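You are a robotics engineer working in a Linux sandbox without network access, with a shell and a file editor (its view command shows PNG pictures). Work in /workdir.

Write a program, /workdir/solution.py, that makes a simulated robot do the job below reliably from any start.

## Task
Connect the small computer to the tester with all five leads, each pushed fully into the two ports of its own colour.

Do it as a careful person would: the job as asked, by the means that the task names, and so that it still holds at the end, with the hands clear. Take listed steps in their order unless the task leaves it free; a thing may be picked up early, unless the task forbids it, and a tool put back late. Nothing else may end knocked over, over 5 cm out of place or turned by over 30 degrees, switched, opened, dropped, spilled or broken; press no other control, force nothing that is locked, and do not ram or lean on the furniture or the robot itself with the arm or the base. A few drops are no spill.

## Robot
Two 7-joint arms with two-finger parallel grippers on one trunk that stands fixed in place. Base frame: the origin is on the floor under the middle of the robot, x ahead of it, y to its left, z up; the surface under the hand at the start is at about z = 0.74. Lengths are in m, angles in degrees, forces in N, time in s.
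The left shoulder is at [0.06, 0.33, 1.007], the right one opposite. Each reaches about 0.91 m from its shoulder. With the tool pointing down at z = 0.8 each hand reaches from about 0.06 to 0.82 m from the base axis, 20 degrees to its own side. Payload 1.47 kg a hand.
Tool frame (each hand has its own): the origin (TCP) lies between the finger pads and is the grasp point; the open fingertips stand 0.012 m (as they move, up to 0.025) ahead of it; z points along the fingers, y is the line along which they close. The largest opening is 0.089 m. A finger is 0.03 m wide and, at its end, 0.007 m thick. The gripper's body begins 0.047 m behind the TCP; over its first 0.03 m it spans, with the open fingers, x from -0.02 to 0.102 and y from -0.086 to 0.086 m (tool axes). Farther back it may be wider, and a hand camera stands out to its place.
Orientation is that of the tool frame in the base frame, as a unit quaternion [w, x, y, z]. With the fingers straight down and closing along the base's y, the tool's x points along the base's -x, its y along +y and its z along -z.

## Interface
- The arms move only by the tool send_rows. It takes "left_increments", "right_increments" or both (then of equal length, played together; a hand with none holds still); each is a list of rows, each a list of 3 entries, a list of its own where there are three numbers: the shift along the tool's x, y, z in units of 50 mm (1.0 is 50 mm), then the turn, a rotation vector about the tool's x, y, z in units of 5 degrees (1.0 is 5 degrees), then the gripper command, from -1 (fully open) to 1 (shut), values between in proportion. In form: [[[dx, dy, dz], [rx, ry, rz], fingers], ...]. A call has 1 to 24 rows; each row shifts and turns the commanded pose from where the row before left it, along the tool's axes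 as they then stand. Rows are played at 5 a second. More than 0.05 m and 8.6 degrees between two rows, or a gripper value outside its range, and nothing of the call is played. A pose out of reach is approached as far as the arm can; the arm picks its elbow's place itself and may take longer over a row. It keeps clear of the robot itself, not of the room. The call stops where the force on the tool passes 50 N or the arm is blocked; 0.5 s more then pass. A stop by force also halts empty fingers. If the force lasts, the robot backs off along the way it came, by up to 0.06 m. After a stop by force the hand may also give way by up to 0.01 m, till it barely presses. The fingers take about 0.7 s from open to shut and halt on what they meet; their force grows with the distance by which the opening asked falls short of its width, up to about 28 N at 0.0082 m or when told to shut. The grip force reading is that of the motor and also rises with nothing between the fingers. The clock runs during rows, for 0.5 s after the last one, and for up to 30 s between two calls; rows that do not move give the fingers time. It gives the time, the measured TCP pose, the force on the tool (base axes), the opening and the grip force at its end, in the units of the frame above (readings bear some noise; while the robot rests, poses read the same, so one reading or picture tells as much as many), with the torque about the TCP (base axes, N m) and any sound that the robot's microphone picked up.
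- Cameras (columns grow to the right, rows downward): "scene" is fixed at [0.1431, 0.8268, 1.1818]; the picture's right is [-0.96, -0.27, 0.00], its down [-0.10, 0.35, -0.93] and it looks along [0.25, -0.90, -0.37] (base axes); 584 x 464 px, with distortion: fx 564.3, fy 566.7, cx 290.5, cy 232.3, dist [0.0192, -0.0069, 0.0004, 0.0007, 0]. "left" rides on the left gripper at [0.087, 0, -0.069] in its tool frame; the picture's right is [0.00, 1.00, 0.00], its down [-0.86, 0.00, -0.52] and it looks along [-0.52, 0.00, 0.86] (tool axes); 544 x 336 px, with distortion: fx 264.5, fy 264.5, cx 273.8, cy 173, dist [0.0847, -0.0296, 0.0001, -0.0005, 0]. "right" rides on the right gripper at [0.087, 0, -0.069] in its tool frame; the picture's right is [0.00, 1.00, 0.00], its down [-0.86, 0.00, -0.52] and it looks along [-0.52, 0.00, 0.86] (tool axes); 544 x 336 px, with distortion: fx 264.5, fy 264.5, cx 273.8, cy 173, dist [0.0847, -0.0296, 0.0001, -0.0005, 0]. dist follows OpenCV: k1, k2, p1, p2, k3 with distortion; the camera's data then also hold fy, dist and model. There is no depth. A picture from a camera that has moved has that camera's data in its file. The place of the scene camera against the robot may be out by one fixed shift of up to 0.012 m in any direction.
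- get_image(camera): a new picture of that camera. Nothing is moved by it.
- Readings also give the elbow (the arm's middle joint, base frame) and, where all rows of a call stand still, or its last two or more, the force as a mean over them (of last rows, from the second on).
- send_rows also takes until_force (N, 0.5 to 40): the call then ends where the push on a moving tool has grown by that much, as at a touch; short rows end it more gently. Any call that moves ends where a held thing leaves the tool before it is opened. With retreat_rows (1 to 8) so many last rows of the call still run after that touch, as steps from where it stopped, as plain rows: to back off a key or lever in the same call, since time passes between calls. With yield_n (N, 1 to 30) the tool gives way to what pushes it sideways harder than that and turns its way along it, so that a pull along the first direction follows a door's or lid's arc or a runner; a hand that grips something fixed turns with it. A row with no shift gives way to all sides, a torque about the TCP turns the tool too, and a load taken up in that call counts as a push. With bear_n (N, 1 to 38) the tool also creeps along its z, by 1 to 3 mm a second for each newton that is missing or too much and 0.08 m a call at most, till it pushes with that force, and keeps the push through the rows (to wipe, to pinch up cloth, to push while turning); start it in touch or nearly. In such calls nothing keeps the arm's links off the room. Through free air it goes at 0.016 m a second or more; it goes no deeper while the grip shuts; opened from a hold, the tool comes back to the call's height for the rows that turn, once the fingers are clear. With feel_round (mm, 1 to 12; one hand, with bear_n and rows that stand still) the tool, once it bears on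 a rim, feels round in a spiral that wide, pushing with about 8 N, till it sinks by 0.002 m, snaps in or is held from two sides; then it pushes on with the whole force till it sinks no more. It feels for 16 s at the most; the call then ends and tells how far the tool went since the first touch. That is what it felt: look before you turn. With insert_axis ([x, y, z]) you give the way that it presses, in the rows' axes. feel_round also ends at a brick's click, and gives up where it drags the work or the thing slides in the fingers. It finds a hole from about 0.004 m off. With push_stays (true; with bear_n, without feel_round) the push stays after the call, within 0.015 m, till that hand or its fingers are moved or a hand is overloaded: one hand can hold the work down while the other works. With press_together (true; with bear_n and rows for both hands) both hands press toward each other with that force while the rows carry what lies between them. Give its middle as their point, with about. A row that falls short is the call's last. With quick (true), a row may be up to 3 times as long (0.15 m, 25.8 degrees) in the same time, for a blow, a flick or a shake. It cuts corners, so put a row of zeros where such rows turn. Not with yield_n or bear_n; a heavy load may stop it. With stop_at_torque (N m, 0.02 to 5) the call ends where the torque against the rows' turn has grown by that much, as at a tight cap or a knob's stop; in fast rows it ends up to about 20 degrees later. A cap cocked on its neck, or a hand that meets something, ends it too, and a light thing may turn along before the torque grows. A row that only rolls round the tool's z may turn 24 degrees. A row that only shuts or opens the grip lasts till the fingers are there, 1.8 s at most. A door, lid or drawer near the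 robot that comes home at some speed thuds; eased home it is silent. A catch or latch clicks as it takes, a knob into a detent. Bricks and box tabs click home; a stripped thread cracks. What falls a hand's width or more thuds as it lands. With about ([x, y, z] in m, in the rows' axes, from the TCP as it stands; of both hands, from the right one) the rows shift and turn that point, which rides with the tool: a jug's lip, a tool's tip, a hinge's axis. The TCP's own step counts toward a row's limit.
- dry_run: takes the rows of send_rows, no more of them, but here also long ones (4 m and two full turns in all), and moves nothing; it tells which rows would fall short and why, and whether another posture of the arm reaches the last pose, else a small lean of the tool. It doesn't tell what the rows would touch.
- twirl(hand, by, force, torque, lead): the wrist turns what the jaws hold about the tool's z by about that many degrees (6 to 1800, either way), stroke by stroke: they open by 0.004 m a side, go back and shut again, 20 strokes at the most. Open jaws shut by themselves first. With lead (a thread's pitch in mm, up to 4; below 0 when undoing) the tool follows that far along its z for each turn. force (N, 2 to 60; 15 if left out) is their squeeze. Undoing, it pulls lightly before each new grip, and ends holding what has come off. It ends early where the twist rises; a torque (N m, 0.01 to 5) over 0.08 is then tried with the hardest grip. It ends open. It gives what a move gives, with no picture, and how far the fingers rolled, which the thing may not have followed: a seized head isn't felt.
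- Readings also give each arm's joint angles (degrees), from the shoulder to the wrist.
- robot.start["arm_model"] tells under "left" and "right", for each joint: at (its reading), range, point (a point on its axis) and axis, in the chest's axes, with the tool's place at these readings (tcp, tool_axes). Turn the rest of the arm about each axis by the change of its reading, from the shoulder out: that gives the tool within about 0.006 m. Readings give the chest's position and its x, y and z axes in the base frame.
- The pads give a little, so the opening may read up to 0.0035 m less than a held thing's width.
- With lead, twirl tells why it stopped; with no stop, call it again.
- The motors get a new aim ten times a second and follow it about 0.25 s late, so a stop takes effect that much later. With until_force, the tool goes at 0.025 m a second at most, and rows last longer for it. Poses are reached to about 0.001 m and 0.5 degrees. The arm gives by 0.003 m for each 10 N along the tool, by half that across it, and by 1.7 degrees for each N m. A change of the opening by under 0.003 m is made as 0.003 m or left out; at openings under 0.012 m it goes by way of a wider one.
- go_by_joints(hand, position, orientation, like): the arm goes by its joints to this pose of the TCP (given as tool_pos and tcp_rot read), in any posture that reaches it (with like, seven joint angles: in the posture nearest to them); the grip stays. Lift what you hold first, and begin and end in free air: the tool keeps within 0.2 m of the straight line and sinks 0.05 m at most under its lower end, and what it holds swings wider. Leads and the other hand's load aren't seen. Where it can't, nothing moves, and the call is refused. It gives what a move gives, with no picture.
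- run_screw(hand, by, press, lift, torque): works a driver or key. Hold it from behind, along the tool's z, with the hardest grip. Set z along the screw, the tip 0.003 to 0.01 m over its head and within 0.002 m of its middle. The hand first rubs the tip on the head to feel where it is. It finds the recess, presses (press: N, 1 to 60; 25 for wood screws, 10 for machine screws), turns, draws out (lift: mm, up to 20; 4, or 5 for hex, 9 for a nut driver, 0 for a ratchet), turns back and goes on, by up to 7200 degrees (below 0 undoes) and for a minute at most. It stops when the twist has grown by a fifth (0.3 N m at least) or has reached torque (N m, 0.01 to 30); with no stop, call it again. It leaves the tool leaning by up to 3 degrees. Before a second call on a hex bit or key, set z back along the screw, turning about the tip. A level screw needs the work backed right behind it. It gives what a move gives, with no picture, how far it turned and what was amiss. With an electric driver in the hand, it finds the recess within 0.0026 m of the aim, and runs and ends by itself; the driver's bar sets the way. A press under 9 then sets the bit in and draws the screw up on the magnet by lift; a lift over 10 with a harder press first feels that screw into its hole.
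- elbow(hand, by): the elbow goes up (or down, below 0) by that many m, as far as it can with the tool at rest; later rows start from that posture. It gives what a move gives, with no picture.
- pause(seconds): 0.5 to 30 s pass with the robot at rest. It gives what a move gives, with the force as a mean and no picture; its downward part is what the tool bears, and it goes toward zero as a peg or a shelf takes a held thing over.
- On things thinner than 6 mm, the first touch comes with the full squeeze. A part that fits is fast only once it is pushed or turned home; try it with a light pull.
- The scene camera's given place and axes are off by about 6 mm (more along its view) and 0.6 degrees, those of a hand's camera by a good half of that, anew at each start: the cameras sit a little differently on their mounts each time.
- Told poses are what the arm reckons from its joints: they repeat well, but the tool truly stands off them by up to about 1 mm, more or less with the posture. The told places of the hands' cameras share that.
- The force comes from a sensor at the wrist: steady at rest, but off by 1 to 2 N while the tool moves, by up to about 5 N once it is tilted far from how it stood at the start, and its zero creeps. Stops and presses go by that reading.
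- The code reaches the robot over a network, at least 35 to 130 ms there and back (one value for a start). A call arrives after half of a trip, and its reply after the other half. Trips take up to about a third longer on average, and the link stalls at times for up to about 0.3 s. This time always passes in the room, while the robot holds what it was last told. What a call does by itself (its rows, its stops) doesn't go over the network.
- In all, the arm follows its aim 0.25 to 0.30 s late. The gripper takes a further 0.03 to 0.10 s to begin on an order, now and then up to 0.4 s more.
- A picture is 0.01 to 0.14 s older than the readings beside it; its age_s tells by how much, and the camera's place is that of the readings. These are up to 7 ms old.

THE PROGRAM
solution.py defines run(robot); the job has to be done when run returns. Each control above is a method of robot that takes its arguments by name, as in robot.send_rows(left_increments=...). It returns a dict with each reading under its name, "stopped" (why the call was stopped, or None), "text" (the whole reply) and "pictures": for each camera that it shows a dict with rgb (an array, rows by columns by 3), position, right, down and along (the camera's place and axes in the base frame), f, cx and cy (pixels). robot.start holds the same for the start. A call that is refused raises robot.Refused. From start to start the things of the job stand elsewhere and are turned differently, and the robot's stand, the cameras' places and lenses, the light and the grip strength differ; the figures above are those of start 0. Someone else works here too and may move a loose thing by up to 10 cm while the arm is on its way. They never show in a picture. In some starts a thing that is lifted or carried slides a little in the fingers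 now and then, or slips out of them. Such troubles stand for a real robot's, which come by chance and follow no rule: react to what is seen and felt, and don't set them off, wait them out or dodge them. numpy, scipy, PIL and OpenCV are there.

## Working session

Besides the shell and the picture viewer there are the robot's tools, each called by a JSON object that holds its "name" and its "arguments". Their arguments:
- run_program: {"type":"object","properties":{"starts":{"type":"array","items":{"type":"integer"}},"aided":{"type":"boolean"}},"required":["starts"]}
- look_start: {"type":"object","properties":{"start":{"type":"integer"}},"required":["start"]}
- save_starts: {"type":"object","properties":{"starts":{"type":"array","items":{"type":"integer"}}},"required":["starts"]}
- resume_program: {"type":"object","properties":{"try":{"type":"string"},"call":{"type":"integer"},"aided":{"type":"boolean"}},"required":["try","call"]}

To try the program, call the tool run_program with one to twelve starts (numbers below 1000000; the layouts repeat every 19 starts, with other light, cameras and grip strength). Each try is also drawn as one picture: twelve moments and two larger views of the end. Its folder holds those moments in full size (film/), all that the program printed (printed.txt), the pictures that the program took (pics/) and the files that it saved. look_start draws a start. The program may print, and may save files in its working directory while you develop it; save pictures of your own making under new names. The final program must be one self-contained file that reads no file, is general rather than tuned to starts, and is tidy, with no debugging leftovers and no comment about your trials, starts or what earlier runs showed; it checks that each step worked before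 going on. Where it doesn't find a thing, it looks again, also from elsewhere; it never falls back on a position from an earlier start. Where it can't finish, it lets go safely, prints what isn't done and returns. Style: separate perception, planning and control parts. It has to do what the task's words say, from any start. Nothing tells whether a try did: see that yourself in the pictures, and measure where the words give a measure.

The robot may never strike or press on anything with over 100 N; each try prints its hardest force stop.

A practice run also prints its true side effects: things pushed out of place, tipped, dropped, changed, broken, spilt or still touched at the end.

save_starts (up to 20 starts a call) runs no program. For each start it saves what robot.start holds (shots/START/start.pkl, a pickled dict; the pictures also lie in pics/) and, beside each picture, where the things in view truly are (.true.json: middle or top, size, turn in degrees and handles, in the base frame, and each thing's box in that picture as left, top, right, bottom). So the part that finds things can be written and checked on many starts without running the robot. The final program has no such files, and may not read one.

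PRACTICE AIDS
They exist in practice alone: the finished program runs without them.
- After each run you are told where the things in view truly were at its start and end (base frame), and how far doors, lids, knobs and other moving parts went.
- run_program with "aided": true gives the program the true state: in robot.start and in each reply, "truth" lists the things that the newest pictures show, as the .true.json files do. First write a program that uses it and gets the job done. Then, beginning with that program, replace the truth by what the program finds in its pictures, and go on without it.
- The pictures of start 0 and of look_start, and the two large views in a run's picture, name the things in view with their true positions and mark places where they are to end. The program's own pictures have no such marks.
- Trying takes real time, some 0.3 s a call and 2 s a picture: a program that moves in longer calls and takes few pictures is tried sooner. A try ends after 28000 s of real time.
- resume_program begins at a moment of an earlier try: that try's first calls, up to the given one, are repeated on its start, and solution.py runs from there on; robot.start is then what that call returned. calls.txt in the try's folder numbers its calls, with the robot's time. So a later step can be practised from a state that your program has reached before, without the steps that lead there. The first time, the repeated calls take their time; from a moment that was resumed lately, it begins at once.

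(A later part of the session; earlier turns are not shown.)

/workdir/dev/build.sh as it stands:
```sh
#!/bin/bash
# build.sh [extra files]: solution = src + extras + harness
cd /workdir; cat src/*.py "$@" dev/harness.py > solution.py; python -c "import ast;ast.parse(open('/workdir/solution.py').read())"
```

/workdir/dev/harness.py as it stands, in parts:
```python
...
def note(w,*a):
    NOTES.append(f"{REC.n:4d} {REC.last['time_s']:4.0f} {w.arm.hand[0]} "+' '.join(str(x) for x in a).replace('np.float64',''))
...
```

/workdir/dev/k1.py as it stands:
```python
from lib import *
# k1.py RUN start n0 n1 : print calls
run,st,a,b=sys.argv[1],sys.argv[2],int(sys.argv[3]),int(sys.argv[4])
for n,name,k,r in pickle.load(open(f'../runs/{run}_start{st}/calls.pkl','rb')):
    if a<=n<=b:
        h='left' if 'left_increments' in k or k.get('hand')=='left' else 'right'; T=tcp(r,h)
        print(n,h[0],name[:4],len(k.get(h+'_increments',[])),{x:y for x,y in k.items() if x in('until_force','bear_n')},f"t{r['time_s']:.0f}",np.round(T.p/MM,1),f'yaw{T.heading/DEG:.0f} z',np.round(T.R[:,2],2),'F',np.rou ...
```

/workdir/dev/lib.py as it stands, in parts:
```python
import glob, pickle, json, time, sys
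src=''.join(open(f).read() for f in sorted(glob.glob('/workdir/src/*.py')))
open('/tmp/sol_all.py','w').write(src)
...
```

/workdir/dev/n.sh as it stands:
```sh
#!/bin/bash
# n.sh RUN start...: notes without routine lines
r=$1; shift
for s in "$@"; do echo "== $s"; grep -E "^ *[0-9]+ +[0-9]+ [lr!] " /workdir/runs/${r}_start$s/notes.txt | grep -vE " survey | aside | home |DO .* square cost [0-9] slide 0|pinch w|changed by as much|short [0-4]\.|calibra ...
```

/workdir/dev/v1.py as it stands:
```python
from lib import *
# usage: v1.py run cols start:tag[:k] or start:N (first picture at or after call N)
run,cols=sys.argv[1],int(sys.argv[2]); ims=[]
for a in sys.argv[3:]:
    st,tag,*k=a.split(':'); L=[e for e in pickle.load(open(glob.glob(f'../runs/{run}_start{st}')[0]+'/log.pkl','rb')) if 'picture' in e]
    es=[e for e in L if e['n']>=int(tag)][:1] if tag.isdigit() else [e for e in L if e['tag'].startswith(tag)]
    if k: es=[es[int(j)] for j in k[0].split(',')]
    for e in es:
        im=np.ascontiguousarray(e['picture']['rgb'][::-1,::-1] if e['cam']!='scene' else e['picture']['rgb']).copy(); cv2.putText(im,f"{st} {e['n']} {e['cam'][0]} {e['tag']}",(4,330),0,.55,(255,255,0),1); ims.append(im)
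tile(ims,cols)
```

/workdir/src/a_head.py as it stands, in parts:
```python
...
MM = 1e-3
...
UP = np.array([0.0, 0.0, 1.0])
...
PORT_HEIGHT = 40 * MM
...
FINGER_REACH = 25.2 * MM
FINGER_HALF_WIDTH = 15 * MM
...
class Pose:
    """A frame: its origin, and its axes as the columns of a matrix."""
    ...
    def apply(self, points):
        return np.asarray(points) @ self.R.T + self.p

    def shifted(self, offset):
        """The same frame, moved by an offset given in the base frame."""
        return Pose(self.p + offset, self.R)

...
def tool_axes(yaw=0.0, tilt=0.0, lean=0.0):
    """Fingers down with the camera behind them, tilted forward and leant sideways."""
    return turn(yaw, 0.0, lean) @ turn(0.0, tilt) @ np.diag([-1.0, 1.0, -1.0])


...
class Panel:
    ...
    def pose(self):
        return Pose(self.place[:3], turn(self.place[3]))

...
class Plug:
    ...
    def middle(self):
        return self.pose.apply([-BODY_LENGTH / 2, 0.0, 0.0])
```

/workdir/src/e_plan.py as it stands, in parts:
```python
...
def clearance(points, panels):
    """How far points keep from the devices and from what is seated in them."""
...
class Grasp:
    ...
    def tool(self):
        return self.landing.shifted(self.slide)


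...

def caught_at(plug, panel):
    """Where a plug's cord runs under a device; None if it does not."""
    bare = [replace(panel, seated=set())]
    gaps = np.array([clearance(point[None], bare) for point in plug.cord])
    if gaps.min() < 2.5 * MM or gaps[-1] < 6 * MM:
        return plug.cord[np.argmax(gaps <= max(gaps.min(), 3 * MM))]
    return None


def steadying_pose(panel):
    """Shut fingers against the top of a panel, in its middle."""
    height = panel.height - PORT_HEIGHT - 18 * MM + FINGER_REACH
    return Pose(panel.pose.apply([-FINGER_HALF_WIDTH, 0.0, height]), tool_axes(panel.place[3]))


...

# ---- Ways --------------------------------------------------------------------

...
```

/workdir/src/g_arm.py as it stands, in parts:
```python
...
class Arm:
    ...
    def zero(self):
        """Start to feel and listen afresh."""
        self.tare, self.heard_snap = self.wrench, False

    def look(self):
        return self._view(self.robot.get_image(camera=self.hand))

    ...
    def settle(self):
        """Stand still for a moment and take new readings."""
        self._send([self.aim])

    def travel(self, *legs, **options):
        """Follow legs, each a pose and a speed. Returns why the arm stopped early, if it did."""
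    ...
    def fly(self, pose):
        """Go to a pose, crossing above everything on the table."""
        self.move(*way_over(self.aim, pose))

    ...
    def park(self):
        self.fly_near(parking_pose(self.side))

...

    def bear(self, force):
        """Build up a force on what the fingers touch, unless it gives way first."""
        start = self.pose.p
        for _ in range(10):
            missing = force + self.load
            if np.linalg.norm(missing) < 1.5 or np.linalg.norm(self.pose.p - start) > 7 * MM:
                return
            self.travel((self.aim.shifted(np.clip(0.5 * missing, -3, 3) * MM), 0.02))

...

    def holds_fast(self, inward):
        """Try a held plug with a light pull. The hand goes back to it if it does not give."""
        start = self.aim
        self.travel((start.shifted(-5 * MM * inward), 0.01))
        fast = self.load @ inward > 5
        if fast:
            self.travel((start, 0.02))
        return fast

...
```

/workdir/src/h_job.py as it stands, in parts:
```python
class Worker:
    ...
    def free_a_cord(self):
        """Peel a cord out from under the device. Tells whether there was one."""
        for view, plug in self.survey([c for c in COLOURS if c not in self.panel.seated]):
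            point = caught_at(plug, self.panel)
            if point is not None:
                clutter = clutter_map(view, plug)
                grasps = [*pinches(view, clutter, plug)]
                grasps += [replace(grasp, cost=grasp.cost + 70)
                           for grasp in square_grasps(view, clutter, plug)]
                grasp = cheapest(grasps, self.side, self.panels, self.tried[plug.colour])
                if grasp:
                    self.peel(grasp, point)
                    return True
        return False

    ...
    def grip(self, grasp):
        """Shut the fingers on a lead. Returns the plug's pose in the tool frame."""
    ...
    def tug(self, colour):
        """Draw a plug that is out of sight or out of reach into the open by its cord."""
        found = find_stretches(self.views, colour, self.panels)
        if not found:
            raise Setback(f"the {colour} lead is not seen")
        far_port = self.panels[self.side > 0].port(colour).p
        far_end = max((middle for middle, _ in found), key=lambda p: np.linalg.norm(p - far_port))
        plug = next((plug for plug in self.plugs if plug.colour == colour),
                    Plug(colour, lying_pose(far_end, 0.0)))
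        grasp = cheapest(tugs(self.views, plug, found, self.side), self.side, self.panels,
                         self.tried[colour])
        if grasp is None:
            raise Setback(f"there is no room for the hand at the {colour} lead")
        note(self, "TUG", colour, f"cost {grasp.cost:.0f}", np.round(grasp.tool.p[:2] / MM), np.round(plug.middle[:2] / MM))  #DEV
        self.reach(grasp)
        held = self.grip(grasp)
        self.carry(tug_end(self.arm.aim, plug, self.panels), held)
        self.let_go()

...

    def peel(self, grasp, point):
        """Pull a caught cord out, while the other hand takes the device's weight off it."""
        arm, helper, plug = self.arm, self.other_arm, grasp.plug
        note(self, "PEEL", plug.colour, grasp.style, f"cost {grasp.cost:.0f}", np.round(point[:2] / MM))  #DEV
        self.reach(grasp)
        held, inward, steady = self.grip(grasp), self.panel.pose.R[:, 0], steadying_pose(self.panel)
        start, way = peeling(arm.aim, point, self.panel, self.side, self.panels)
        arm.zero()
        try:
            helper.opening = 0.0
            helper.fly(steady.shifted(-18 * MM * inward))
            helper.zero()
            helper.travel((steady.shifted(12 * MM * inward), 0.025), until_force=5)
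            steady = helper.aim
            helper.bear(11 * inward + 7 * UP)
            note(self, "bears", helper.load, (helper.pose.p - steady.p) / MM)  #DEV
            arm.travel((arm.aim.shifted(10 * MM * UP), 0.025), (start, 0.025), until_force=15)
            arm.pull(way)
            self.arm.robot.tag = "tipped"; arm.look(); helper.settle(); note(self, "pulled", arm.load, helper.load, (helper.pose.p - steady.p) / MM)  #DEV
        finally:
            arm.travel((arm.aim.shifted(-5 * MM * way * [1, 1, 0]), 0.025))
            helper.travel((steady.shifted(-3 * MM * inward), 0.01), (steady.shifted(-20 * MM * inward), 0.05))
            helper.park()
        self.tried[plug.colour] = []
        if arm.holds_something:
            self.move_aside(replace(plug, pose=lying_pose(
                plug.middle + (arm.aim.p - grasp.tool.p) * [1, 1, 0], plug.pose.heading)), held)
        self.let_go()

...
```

```bash
cd /workdir/dev && W=100 ./n.sh 022 0 19 1 6 13 17; python k1.py 022 0 24 52 120 | sed -E "s/ z \[[^]]*\]//; s/ T \[[^]]*\]//; s/ send [0-9]+ \{[^}]*\}//"; python v1.py 022 3 0:tipped:0 0:over:2 0:over:-2 19:tipped:0 6:tipped:0 6:over:-2
```

```text
== 0
18 r PEEL green pinch 96 [583 -282];33 r bears [-11 1 -5] [0 0 7];50 r pulled [2 0 -2] [-10 1 -4] [1 0 7];74 ! end;
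== 19
18 r PEEL green pinch 96 [585 -284];30 r bears [-10 1 -5] [0 0 5];47 r pulled [2 0 -3] [-10 1 -4] [1 0 5];71 ! end;
== 1
22 r PEEL green pinch 110 [478 -331];35 r bears [-11 0 -4] [1 -0 7];45 r pulled [-0 0 -0] [-11 0 -5] [0 -0 7];76 ! end;
== 6
23 l PEEL green pinch 84 [493 128];35 l bears [-11 0 -6 ] [0 0 6];46 l pulled [1 -1 -1 ] [-11 -0 0] [1 -0 8];58 l PEEL green pinch 70 [484 6];69 l bears [-10 0 -4] [0 -0 7 ];80 l pulled [0 0 -0] [-10 -1 -1] [1 -1 9 ];94 l panel moved [2 -2 0 0];97 ! end;
== 13
22 r PEEL yellow pinch 90 [529 -289];38 r bears [-10 0 -5] [0 0 7];48 r pulled [0 0 0 ] [-10 0 -5] [0 1 7];74 ! end;
== 17
28 l PEEL yellow pinch 84 [581 123];40 l bears [-10 -0 -6 ] [0 -0 5 ];50 l pulled [0 -0 -0] [-10 -0 -4] [0 -0 6];71 ! end;
24 l t46 [ 494.9 -142.1  867.9] yaw-6 F [ 0.  -0.4 -0.4] w0.0 
25 l t48 [ 514.  -144.3  867.8] yaw-6 F [-1.4  0.3  0.3] w0.0 stopped in row 6 (left hand): the force on the tool changed by as much as was asked; the commanded pose now lies on the 
26 l t49 [ 514.3 -144.2  868.5] yaw-6 F [-5.6  1.2  0. ] w0.0 
27 l t50 [ 514.2 -144.2  868.9] yaw-6 F [-8.4  1.7 -1.9] w0.0 
28 l t51 [ 514.4 -144.3  870.7] yaw-6 F [-9.9  0.9 -5.1] w0.0 
29 l t52 [ 514.5 -144.3  871.1] yaw-6 F [-9.7  0.6 -5.2] w0.0 
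30 l t53 [ 514.5 -144.   872. ] yaw-6 F [-10.9   0.4  -5.6] w0.0 
31 l t54 [ 514.6 -144.1  872.2] yaw-6 F [-12.2   2.2  -5.5] w0.0 
32 l t55 [ 514.6 -144.1  874.2] yaw-6 F [-9.9  0.8 -5.4] w0.0 
33 l t56 [ 514.8 -144.   874.9] yaw-6 F [-11.    0.8  -5.5] w0.0 
34 r t61 [ 534.9 -315.1  797.4] yaw103 F [ 2.1 -0.2 -2.7] w10.5 
35 r t62 [ 525.4 -317.4  805.7] yaw103 F [ 1.9  0.  -2.8] w10.5 
36 r t64 [ 516.5 -319.3  812.5] yaw103 F [ 2.   0.2 -3.1] w10.5 
37 r t65 [ 507.9 -321.5  820.6] yaw103 F [ 1.8  0.3 -2.8] w10.5 
38 r t66 [ 498.3 -323.9  827.4] yaw103 F [ 1.8  0.5 -2.6] w10.5 
39 r t68 [ 489.5 -325.6  835.2] yaw103 F [ 1.8  0.5 -2.7] w10.5 
40 r t69 [ 480.  -328.2  842.3] yaw103 F [ 1.8  0.6 -2.9] w10.5 
41 r t71 [ 471.1 -330.   850.4] yaw103 F [ 2.   0.6 -2.8] w10.5 
42 r t72 [ 462.5 -332.5  857.7] yaw103 F [ 2.4  0.7 -3.2] w10.5 
43 r t74 [ 452.9 -334.3  865.2] yaw103 F [ 2.   0.6 -2.6] w10.5 
44 r t75 [ 444.1 -336.3  873.3] yaw103 F [ 1.9  0.6 -2.5] w10.5 
45 r t76 [ 435.4 -338.7  879.6] yaw103 F [ 2.   0.7 -2.7] w10.5 
46 r t78 [ 426.5 -340.4  887.4] yaw103 F [ 2.   0.7 -2.6] w10.5 
47 r t79 [ 416.5 -342.2  895.4] yaw103 F [ 1.8  0.6 -2.5] w10.5 
48 r t81 [ 408.4 -344.7  903.1] yaw103 F [ 2.1  0.8 -2.7] w10.5 
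50 l t82 [ 515.2 -143.9  875.3] yaw-6 F [-10.9   1.4  -4.7] w0.0 
51 r t83 [ 411.1 -344.4  903.1] yaw103 F [ 0.9  0.3 -1.5] w10.5 
52 l t86 [ 494.3 -141.5  868.1] yaw-6 F [-0.2  0.  -0.1] w0.0 
```

View /workdir/dev/out/m.png

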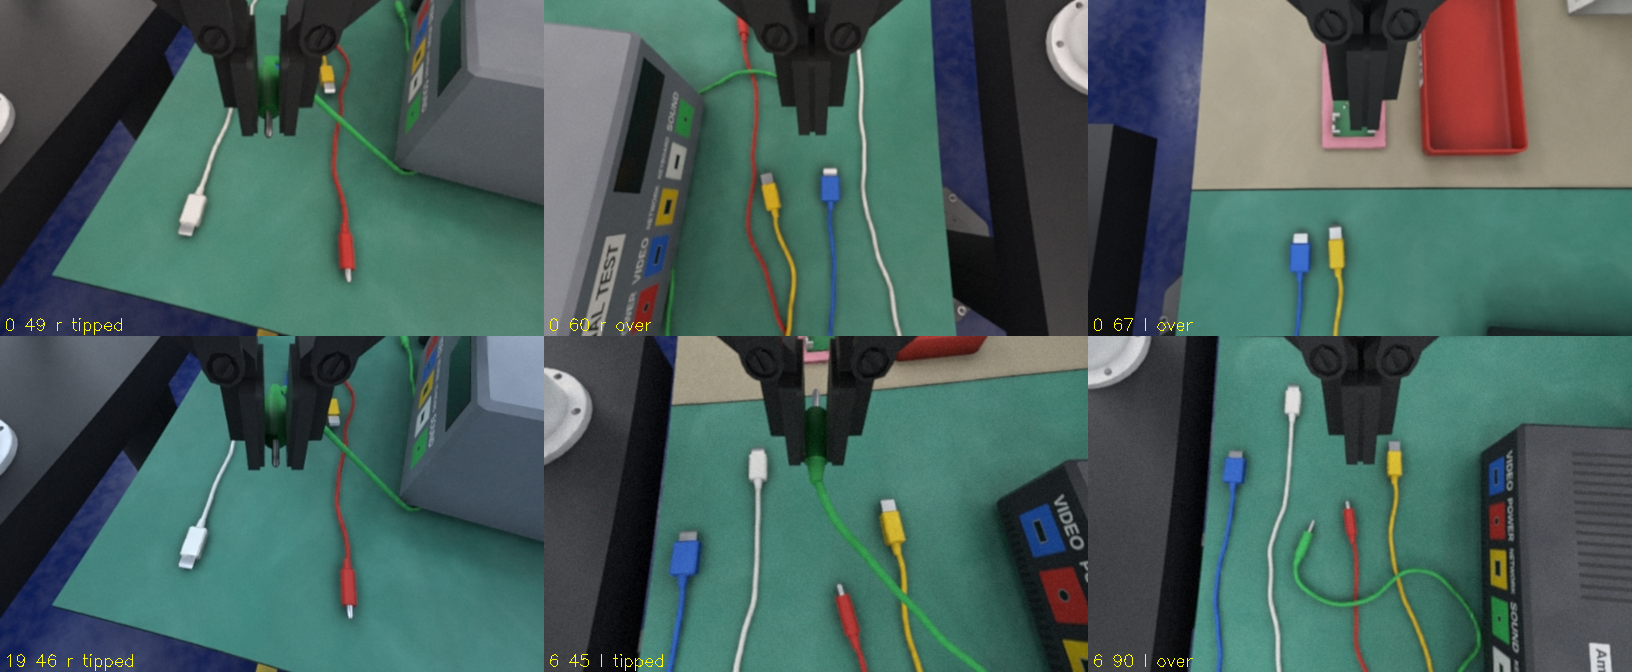

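```bash
cd /workdir && cat > dev/ed.py <<'E'
def sub(path,a,b):
    s=open(path).read(); assert s.count(a)==1,(path,a[:60],s.count(a)); open(path,'w').write(s.replace(a,b))
def cut(path,a,b,new):
    s=open(path).read(); i=s.index(a); j=s.index(b,i) if b else len(s); open(path,'w').write(s[:i]+new+s[j:])
A,B,C,D,E,G,H=['/workdir/src/'+f for f in 'a_head.py b_view.py c_panel.py d_plug.py e_plan.py g_arm.py h_job.py'.split()]
E
cd dev && python - <<'E'
from ed import *
cut(G,'    def bear(self, force):','    def holds_fast','''    def tip_up(self, inward):
        """Push in and up on a device's face until it gives way by a few millimetres."""
        start = self.pose.p
        for _ in range(14):
            if (self.pose.p - start) @ inward > 4.5 * MM or self.load @ inward < -18:
                return
            rise = 1.6 if (self.pose.p - start) @ UP < 14 * MM else 0.0
            self.travel((self.aim.shifted((1.5 * inward + rise * UP) * MM), 0.02))

''')
cut(E,'def steadying_pose','# ---- Ways','''def tipping_pose(panel):
    """Shut fingers against a panel, near the middle of its upper edge."""
    height = panel.height - PORT_HEIGHT - 20 * MM + FINGER_REACH
    return Pose(panel.pose.apply([-FINGER_HALF_WIDTH, 0.0, height]), tool_axes(panel.place[3]))


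def peeling_way(tool, panel, side):
    """Waypoints that draw a cord from under a device: low, to pass beneath its feet, then up."""
    inward, outward = panel.pose.R[:, 0], side * panel.pose.R[:, 1]
    room = np.clip((tool.p - panel.pose.p) @ inward + 0.17, 0.0, 0.13)
    lifted = tool.shifted(14 * MM * UP)
    drawn = lifted.shifted(10 * MM * outward - room * inward)
    return [lifted, drawn, drawn.shifted(-0.05 * inward + 0.03 * outward + 0.07 * UP)]


''')
cut(H,'''        held, inward, steady = self.grip''','''        self.tried[plug.colour] = []
        if arm.holds''','''        held, inward, touch = self.grip(grasp), self.panel.pose.R[:, 0], tipping_pose(self.panel)
        arm.zero()  #DEV
        try:
            helper.opening = 0.0
            helper.fly(touch.shifted(-18 * MM * inward))
            helper.zero()
            helper.travel((touch.shifted(12 * MM * inward), 0.025), until_force=5)
            touch = helper.pose
            helper.tip_up(inward)
            note(self, "bears", helper.load, (helper.pose.p - touch.p) / MM)  #DEV
            way = peeling_way(arm.aim, self.panel, self.side)
            arm.travel(*((pose, 0.025) for pose in way), until_force=12)
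            self.arm.robot.tag = "tipped"; arm.look(); helper.look(); helper.settle(); note(self, "pulled", arm.load, helper.load, (helper.pose.p - touch.p) / MM)  #DEV
        finally:
            helper.travel((touch.shifted(-3 * MM * inward), 0.01),
                          (touch.shifted(-20 * MM * inward), 0.05))
            helper.park()
''')
sub(H,'def peel(self, grasp, point):','def peel(self, grasp):')
sub(H,'self.peel(grasp, point)','self.peel(grasp)')
sub(H,', np.round(point[:2] / MM))  #DEV',', np.round(plug.middle[:2] / MM))  #DEV')
sub(H,'''            point = caught_at(plug, self.panel)
            if point is not None:
''','''            if is_caught(plug, self.panel):
''')
cut(E,'def caught_at','def tipping_pose','''def is_caught(plug, panel):
    """Whether a plug's cord runs under a device."""
    bare = [replace(panel, seated=set())]
    gaps = np.array([clearance(point[None], bare) for point in plug.cord])
    return gaps.min() < 2.5 * MM or gaps[-1] < 6 * MM


''')
sub(H,'''while the other hand takes the device's weight off it.''','''while the other hand tips the device up off it.''')
E
./build.sh dev/x6.py
```

```text
(no output)
```

{"name": "run_program", "arguments": {"starts": [0,19,1,6,13,17]}}

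```text
start 0: the program ran to its end; ended at 116 s after 62 calls; force stops 0; side effects: none; picture: runs/023_start0/film.png
truly, at the start (base frame, m): white keyboard lead middle [0.323, -0.102, 0.742]; white keyboard plug middle [0.306, 0.157, 0.745], turned 4.0 degrees; white keyboard plug middle [0.341, -0.361, 0.745], turned -176.0 degrees; blue video lead middle [0.371, 0.077, 0.742]; blue video plug middle [0.369, 0.325, 0.745], turned 1.0 degrees; blue video plug middle [0.374, -0.17, 0.745], turned -180.0 degrees; red power lead middle [0.44, -0.112, 0.742]; red power plug middle [0.405, 0.141, 0.746], turned 1.0 degrees; red power plug middle [0.478, -0.367, 0.746], turned -173.0 degrees; yellow network lead middle [0.419, 0.082, 0.744]; yellow network plug middle [0.406, 0.331, 0.747], turned 4.0 degrees; yellow network plug middle [0.439, -0.163, 0.747], turned -166.0 degrees; green sound lead middle [0.544, -0.089, 0.742]; green sound plug middle [0.49, 0.167, 0.745], turned 12.0 degrees; green sound plug middle [0.6, -0.345, 0.745], turned -168.0 degrees; tester middle [0.618, -0.155, 0.8], turned -96.0 degrees
truly, at the end (base frame, m): white keyboard lead middle [0.323, -0.102, 0.742]; white keyboard plug middle [0.306, 0.157, 0.745], turned 4.0 degrees; white keyboard plug middle [0.341, -0.361, 0.745], turned -176.0 degrees; blue video lead middle [0.371, 0.077, 0.742]; blue video plug middle [0.369, 0.325, 0.745], turned 1.0 degrees; blue video plug middle [0.374, -0.17, 0.745], turned -180.0 degrees; red power lead middle [0.44, -0.112, 0.742]; red power plug middle [0.405, 0.141, 0.746], turned 1.0 degrees; red power plug middle [0.478, -0.367, 0.746], turned -173.0 degrees; yellow network lead middle [0.419, 0.082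, 0.744]; yellow network plug middle [0.406, 0.331, 0.747], turned 4.0 degrees; yellow network plug middle [0.439, -0.163, 0.747], turned -166.0 degrees; green sound lead middle [0.419, -0.106, 0.746]; green sound plug middle [0.493, 0.137, 0.745], turned -10.0 degrees; green sound plug middle [0.423, -0.33, 0.745], turned -139.0 degrees; tester middle [0.618, -0.156, 0.8], turned -96.0 degrees
0 setbacks;   62  116 ! end

start 19: the program ran to its end; ended at 117 s after 62 calls; force stops 0; side effects: none; picture: runs/023_start19/film.png
truly, at the start (base frame, m): white keyboard lead middle [0.323, -0.102, 0.742]; white keyboard plug middle [0.306, 0.157, 0.745], turned 4.0 degrees; white keyboard plug middle [0.341, -0.361, 0.745], turned -176.0 degrees; blue video lead middle [0.371, 0.077, 0.742]; blue video plug middle [0.369, 0.325, 0.745], turned 1.0 degrees; blue video plug middle [0.374, -0.17, 0.745], turned -180.0 degrees; red power lead middle [0.44, -0.112, 0.742]; red power plug middle [0.405, 0.141, 0.746], turned 1.0 degrees; red power plug middle [0.478, -0.367, 0.746], turned -173.0 degrees; yellow network lead middle [0.419, 0.082, 0.744]; yellow network plug middle [0.406, 0.331, 0.747], turned 4.0 degrees; yellow network plug middle [0.439, -0.163, 0.747], turned -166.0 degrees; green sound lead middle [0.544, -0.089, 0.742]; green sound plug middle [0.49, 0.167, 0.745], turned 12.0 degrees; green sound plug middle [0.6, -0.345, 0.745], turned -168.0 degrees; tester middle [0.618, -0.155, 0.8], turned -96.0 degrees
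truly, at the end (base frame, m): white keyboard lead middle [0.323, -0.102, 0.742]; white keyboard plug middle [0.341, -0.361, 0.745], turned -176.0 degrees; blue video lead middle [0.371, 0.077, 0.742]; blue video plug middle [0.374, -0.17, 0.745], turned -180.0 degrees; red power lead middle [0.44, -0.112, 0.742]; red power plug middle [0.405, 0.141, 0.746], turned 1.0 degrees; red power plug middle [0.478, -0.367, 0.746], turned -173.0 degrees; yellow network lead middle [0.419, 0.082, 0.744]; yellow network plug middle [0.406, 0.331, 0.747], turned 4.0 degrees; yellow network plug middle [0.439, -0.163, 0.747], turned -166.0 degrees; green sound lead middle [0.418, -0.104, 0.746]; green sound plug middle [0.493, 0.138, 0.745], turned -10.0 degrees; green sound plug middle [0.421, -0.328, 0.745], turned -142.0 degrees; tester middle [0.618, -0.156, 0.8], turned -96.0 degrees; scrap tray middle [0.55, 0.532, 0.754], turned -90.0 degrees; small computer middle [0.635, 0.128, 0.779], turned -93.0 degrees
0 setbacks;   62  116 ! end

start 1: the program ran to its end; ended at 130 s after 72 calls; force stops 0; side effects: none; picture: runs/023_start1/film.png
truly, at the start (base frame, m): white keyboard lead middle [0.233, -0.022, 0.742]; white keyboard plug middle [0.228, 0.237, 0.745], turned 1.0 degrees; white keyboard plug middle [0.239, -0.281, 0.745], turned -179.0 degrees; blue video lead middle [0.37, -0.106, 0.743]; blue video plug middle [0.238, 0.091, 0.747], turned 62.0 degrees; blue video plug middle [0.441, -0.342, 0.745], turned -165.0 degrees; red power lead middle [0.323, -0.062, 0.743]; red power plug middle [0.306, 0.196, 0.746], turned -1.0 degrees; red power plug middle [0.343, -0.32, 0.746], turned -179.0 degrees; yellow network lead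 middle [0.322, 0.04, 0.744]; yellow network plug middle [0.33, 0.289, 0.747], turned -1.0 degrees; yellow network plug middle [0.325, -0.209, 0.747], turned 179.0 degrees; green sound lead middle [0.432, -0.124, 0.742]; green sound plug middle [0.375, 0.132, 0.745], turned 13.0 degrees; green sound plug middle [0.491, -0.379, 0.747], turned -168.0 degrees; tester middle [0.574, -0.21, 0.8], turned -93.0 degrees
truly, at the end (base frame, m): white keyboard lead middle [0.233, -0.022, 0.742]; white keyboard plug middle [0.228, 0.237, 0.745], turned 1.0 degrees; white keyboard plug middle [0.239, -0.281, 0.745], turned -179.0 degrees; blue video lead middle [0.37, -0.106, 0.743]; blue video plug middle [0.238, 0.091, 0.747], turned 63.0 degrees; blue video plug middle [0.441, -0.342, 0.745], turned -165.0 degrees; red power lead middle [0.323, -0.062, 0.743]; red power plug middle [0.306, 0.196, 0.746], turned -1.0 degrees; red power plug middle [0.343, -0.32, 0.746], turned -179.0 degrees; yellow network lead middle [0.322, 0.04, 0.744]; yellow network plug middle [0.33, 0.289, 0.747], turned -1.0 degrees; yellow network plug middle [0.325, -0.209, 0.747], turned 179.0 degrees; green sound lead middle [0.313, -0.129, 0.745]; green sound plug middle [0.373, 0.097, 0.745], turned 1.0 degrees; green sound plug middle [0.29, -0.337, 0.745], turned -155.0 degrees; tester middle [0.575, -0.211, 0.8], turned -93.0 degrees
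0 setbacks;   72  130 ! end

start 6: the program ran to its end; ended at 110 s after 65 calls; force stops 0; side effects: none; picture: runs/023_start6/film.png
truly, at the start (base frame, m): white keyboard lead middle [0.282, -0.002, 0.742]; white keyboard plug middle [0.291, 0.257, 0.745], turned -2.0 degrees; white keyboard plug middle [0.275, -0.261, 0.745], turned 178.0 degrees; blue video lead middle [0.238, -0.07, 0.742]; blue video plug middle [0.229, 0.176, 0.745], turned -3.0 degrees; blue video plug middle [0.241, -0.316, 0.745], turned 173.0 degrees; red power lead middle [0.398, -0.135, 0.743]; red power plug middle [0.356, 0.119, 0.746], turned 9.0 degrees; red power plug middle [0.43, -0.392, 0.746], turned -173.0 degrees; yellow network lead middle [0.411, -0.059, 0.743]; yellow network plug middle [0.406, 0.185, 0.747], turned 0.0 degrees; yellow network plug middle [0.393, -0.301, 0.747], turned -177.0 degrees; green sound lead middle [0.484, 0.024, 0.742]; green sound plug middle [0.508, 0.285, 0.745], turned -5.0 degrees; green sound plug middle [0.461, -0.237, 0.745], turned 175.0 degrees; tester middle [0.579, -0.217, 0.8], turned -89.0 degrees
truly, at the end (base frame, m): white keyboard lead middle [0.282, -0.002, 0.742]; white keyboard plug middle [0.291, 0.257, 0.745], turned -2.0 degrees; white keyboard plug middle [0.275, -0.261, 0.745], turned 178.0 degrees; blue video lead middle [0.238, -0.07, 0.742]; blue video plug middle [0.229, 0.176, 0.745], turned -3.0 degrees; blue video plug middle [0.241, -0.316, 0.745], turned 173.0 degrees; red power lead middle [0.398, -0.135, 0.743]; red power plug middle [0.356, 0.119, 0.746], turned 9.0 degrees; red power plug middle [0.43, -0.392, 0.746], turned -173.0 degrees; yellow network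 lead middle [0.41, -0.059, 0.743]; yellow network plug middle [0.379, 0.183, 0.747], turned 19.0 degrees; yellow network plug middle [0.393, -0.301, 0.747], turned -177.0 degrees; green sound lead middle [0.386, 0.083, 0.744]; green sound plug middle [0.396, 0.268, 0.745], turned -39.0 degrees; green sound plug middle [0.463, -0.152, 0.745], turned -174.0 degrees; tester middle [0.579, -0.217, 0.8], turned -89.0 degrees
0 setbacks;   65  110 ! end

start 13: the program ran to its end; ended at 126 s after 70 calls; force stops 0; side effects: none; picture: runs/023_start13/film.png
truly, at the start (base frame, m): white keyboard lead middle [0.304, 0.095, 0.742]; white keyboard plug middle [0.285, 0.354, 0.745], turned 4.0 degrees; white keyboard plug middle [0.324, -0.164, 0.745], turned -176.0 degrees; blue video lead middle [0.396, 0.066, 0.743]; blue video plug middle [0.409, 0.313, 0.745], turned -4.0 degrees; blue video plug middle [0.397, -0.182, 0.747], turned -177.0 degrees; red power lead middle [0.381, -0.022, 0.743]; red power plug middle [0.383, 0.231, 0.746], turned -13.0 degrees; red power plug middle [0.387, -0.278, 0.746], turned -180.0 degrees; yellow network lead middle [0.506, -0.115, 0.743]; yellow network plug middle [0.475, 0.133, 0.747], turned 5.0 degrees; yellow network plug middle [0.551, -0.36, 0.747], turned -168.0 degrees; green sound lead middle [0.447, -0.031, 0.742]; green sound plug middle [0.457, 0.231, 0.745], turned -2.0 degrees; green sound plug middle [0.439, -0.293, 0.745], turned 178.0 degrees; small computer middle [0.637, 0.123, 0.779], turned -90.0 degrees
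truly, at the end (base frame, m): white keyboard lead middle [0.304, 0.095, 0.742]; white keyboard plug middle [0.285, 0.354, 0.745], turned 4.0 degrees; white keyboard plug middle [0.324, -0.164, 0.745], turned -176.0 degrees; blue video lead middle [0.396, 0.066, 0.743]; blue video plug middle [0.409, 0.313, 0.745], turned -4.0 degrees; blue video plug middle [0.397, -0.182, 0.747], turned -176.0 degrees; red power lead middle [0.381, -0.022, 0.743]; red power plug middle [0.383, 0.231, 0.746], turned -13.0 degrees; red power plug middle [0.387, -0.278, 0.746], turned -180.0 degrees; yellow network lead middle [0.399, -0.137, 0.745]; yellow network plug middle [0.477, 0.087, 0.747], turned 0.0 degrees; yellow network plug middle [0.383, -0.35, 0.747], turned -152.0 degrees; green sound lead middle [0.446, -0.031, 0.742]; green sound plug middle [0.457, 0.231, 0.745], turned -2.0 degrees; green sound plug middle [0.439, -0.293, 0.745], turned 178.0 degrees; tester middle [0.617, -0.165, 0.8], turned -94.0 degrees
0 setbacks;   70  126 ! end

start 17: the program ran to its end; ended at 127 s after 72 calls; force stops 0; side effects: none; picture: runs/023_start17/film.png
truly, at the start (base frame, m): white keyboard lead middle [0.395, 0.004, 0.742]; white keyboard plug middle [0.43, -0.253, 0.745], turned -172.0 degrees; blue video lead middle [0.4, -0.185, 0.743]; blue video plug middle [0.408, 0.061, 0.746], turned -2.0 degrees; blue video plug middle [0.388, -0.431, 0.745], turned 177.0 degrees; red power lead middle [0.45, -0.142, 0.742]; red power plug middle [0.446, 0.117, 0.746], turned 1.0 degrees; red power plug middle [0.455, -0.402, 0.746], turned -179.0 degrees; yellow network lead middle [0.549, -0.037, 0.743]; yellow network plug middle [0.596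, 0.209, 0.747], turned -5.0 degrees; yellow network plug middle [0.495, -0.28, 0.747], turned 169.0 degrees; green sound lead middle [0.559, -0.059, 0.743]; green sound plug middle [0.564, 0.202, 0.745], turned 2.0 degrees; green sound plug middle [0.55, -0.32, 0.745], turned 178.0 degrees; tester middle [0.669, -0.271, 0.8], turned -93.0 degrees; small computer middle [0.678, 0.003, 0.779], turned -88.0 degrees
truly, at the end (base frame, m): white keyboard lead middle [0.395, 0.004, 0.742]; white keyboard plug middle [0.43, -0.253, 0.745], turned -172.0 degrees; blue video lead middle [0.4, -0.185, 0.743]; blue video plug middle [0.408, 0.061, 0.746], turned -2.0 degrees; blue video plug middle [0.388, -0.431, 0.745], turned 177.0 degrees; red power lead middle [0.45, -0.142, 0.742]; red power plug middle [0.446, 0.117, 0.746], turned 1.0 degrees; red power plug middle [0.455, -0.402, 0.746], turned -179.0 degrees; yellow network lead middle [0.454, -0.008, 0.747]; yellow network plug middle [0.451, 0.202, 0.747], turned -36.0 degrees; yellow network plug middle [0.504, -0.239, 0.747], turned -174.0 degrees; green sound lead middle [0.519, -0.054, 0.744]; green sound plug middle [0.564, 0.202, 0.745], turned -8.0 degrees; green sound plug middle [0.547, -0.304, 0.745], turned -163.0 degrees; tester middle [0.669, -0.271, 0.8], turned -93.0 degrees; new board middle [0.475, 0.435, 0.759], turned -90.0 degrees
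0 setbacks;   72  127 ! end
```

```bash
cd /workdir/dev && W=100 ./n.sh 023 0 19 1 6 13 17; python v1.py 023 3 0:tipped:0,1 0:over:2 6:tipped:1 6:over:-2 17:over:-2
```

```text
== 0
18 r PEEL green pinch 96 [600 -337];35 r bears [-16 6 -4] [4 -0 7];41 r pulled [0 0 -0] [-14 4 -5] [5 -1 6];62 ! end;
== 19
18 r PEEL green pinch 96 [601 -339];35 r bears [-16 5 -4] [5 -1 8];41 r pulled [-0 -0 -0] [-15 4 -5] [6 -1 7];62 ! end;
== 1
22 r PEEL green pinch 110 [491 -373];40 r bears [-15 4 -5 ] [5 -0 9 ];46 r pulled [-0 -0 -0] [-14 3 -5] [6 -1 9];72 ! end;
== 6
23 l PEEL green pinch 84 [507 279];39 l bears [-18 -2 -6] [2 0 7];45 l pulled [0 0 0] [-18 -2 -6] [3 -0 8];65 ! end;
== 13
22 r PEEL yellow pinch 90 [551 -352];39 r bears [-16 5 -4] [5 -0 8 ];45 r pulled [0 -0 -0] [-15 4 -5] [6 -0 7];70 ! end;
== 17
28 l PEEL yellow pinch 84 [595 200];44 l bears [-17 -1 -0] [4 1 8];50 l pulled [-0 -0 -0] [-15 -1 -5] [5 2 9];69 l panel moved [1 1 0 -0];72 ! end;
```

View /workdir/dev/out/m.png

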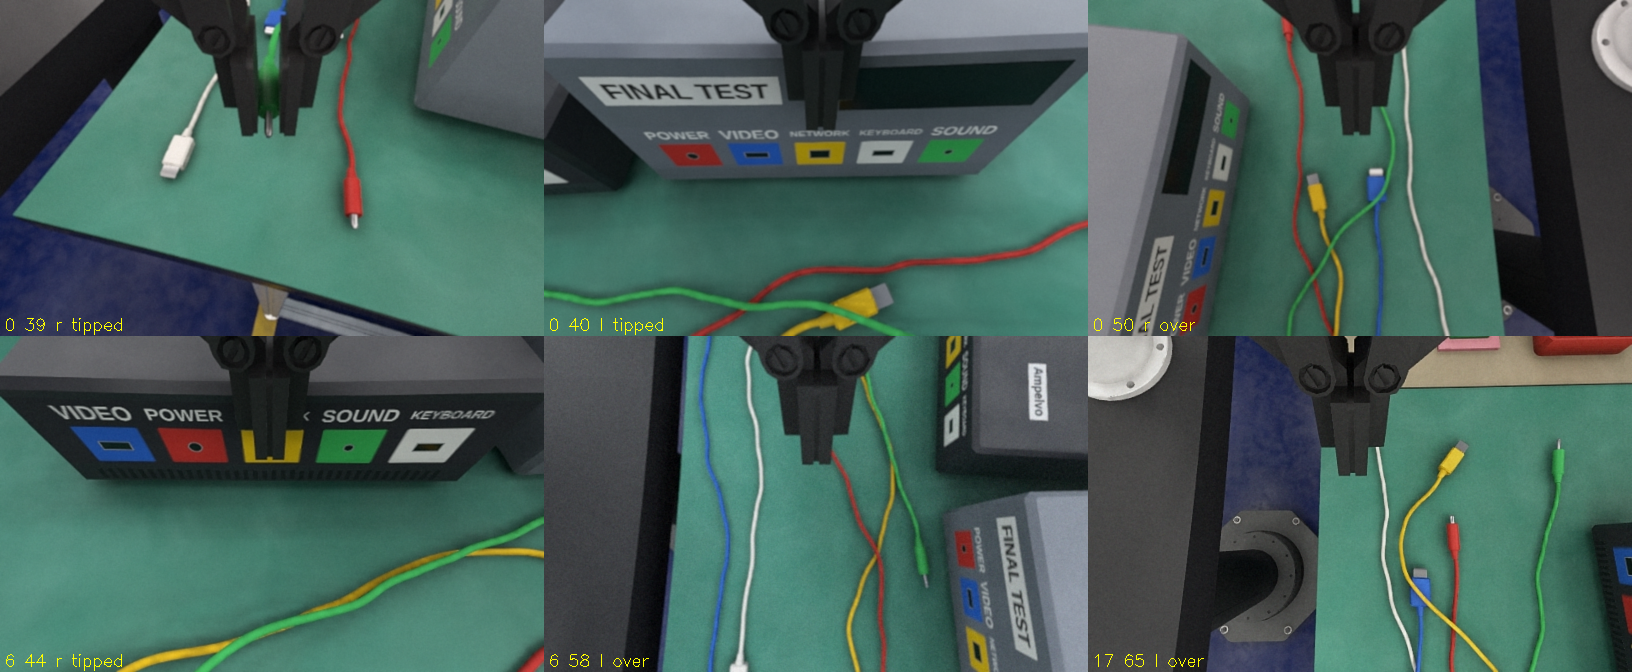

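```bash
cd /workdir/dev && python - <<'E'
from ed import *
sub(E,'drawn.shifted(-0.05 * inward + 0.03 * outward + 0.07 * UP)','drawn.shifted(0.06 * UP - 0.04 * inward)')
sub(H,'''self.arm.robot.tag = "tipped"; arm.look(); helper.look(); helper.settle(); note(''','''note(''')
E
./build.sh
```

```text
(no output)
```

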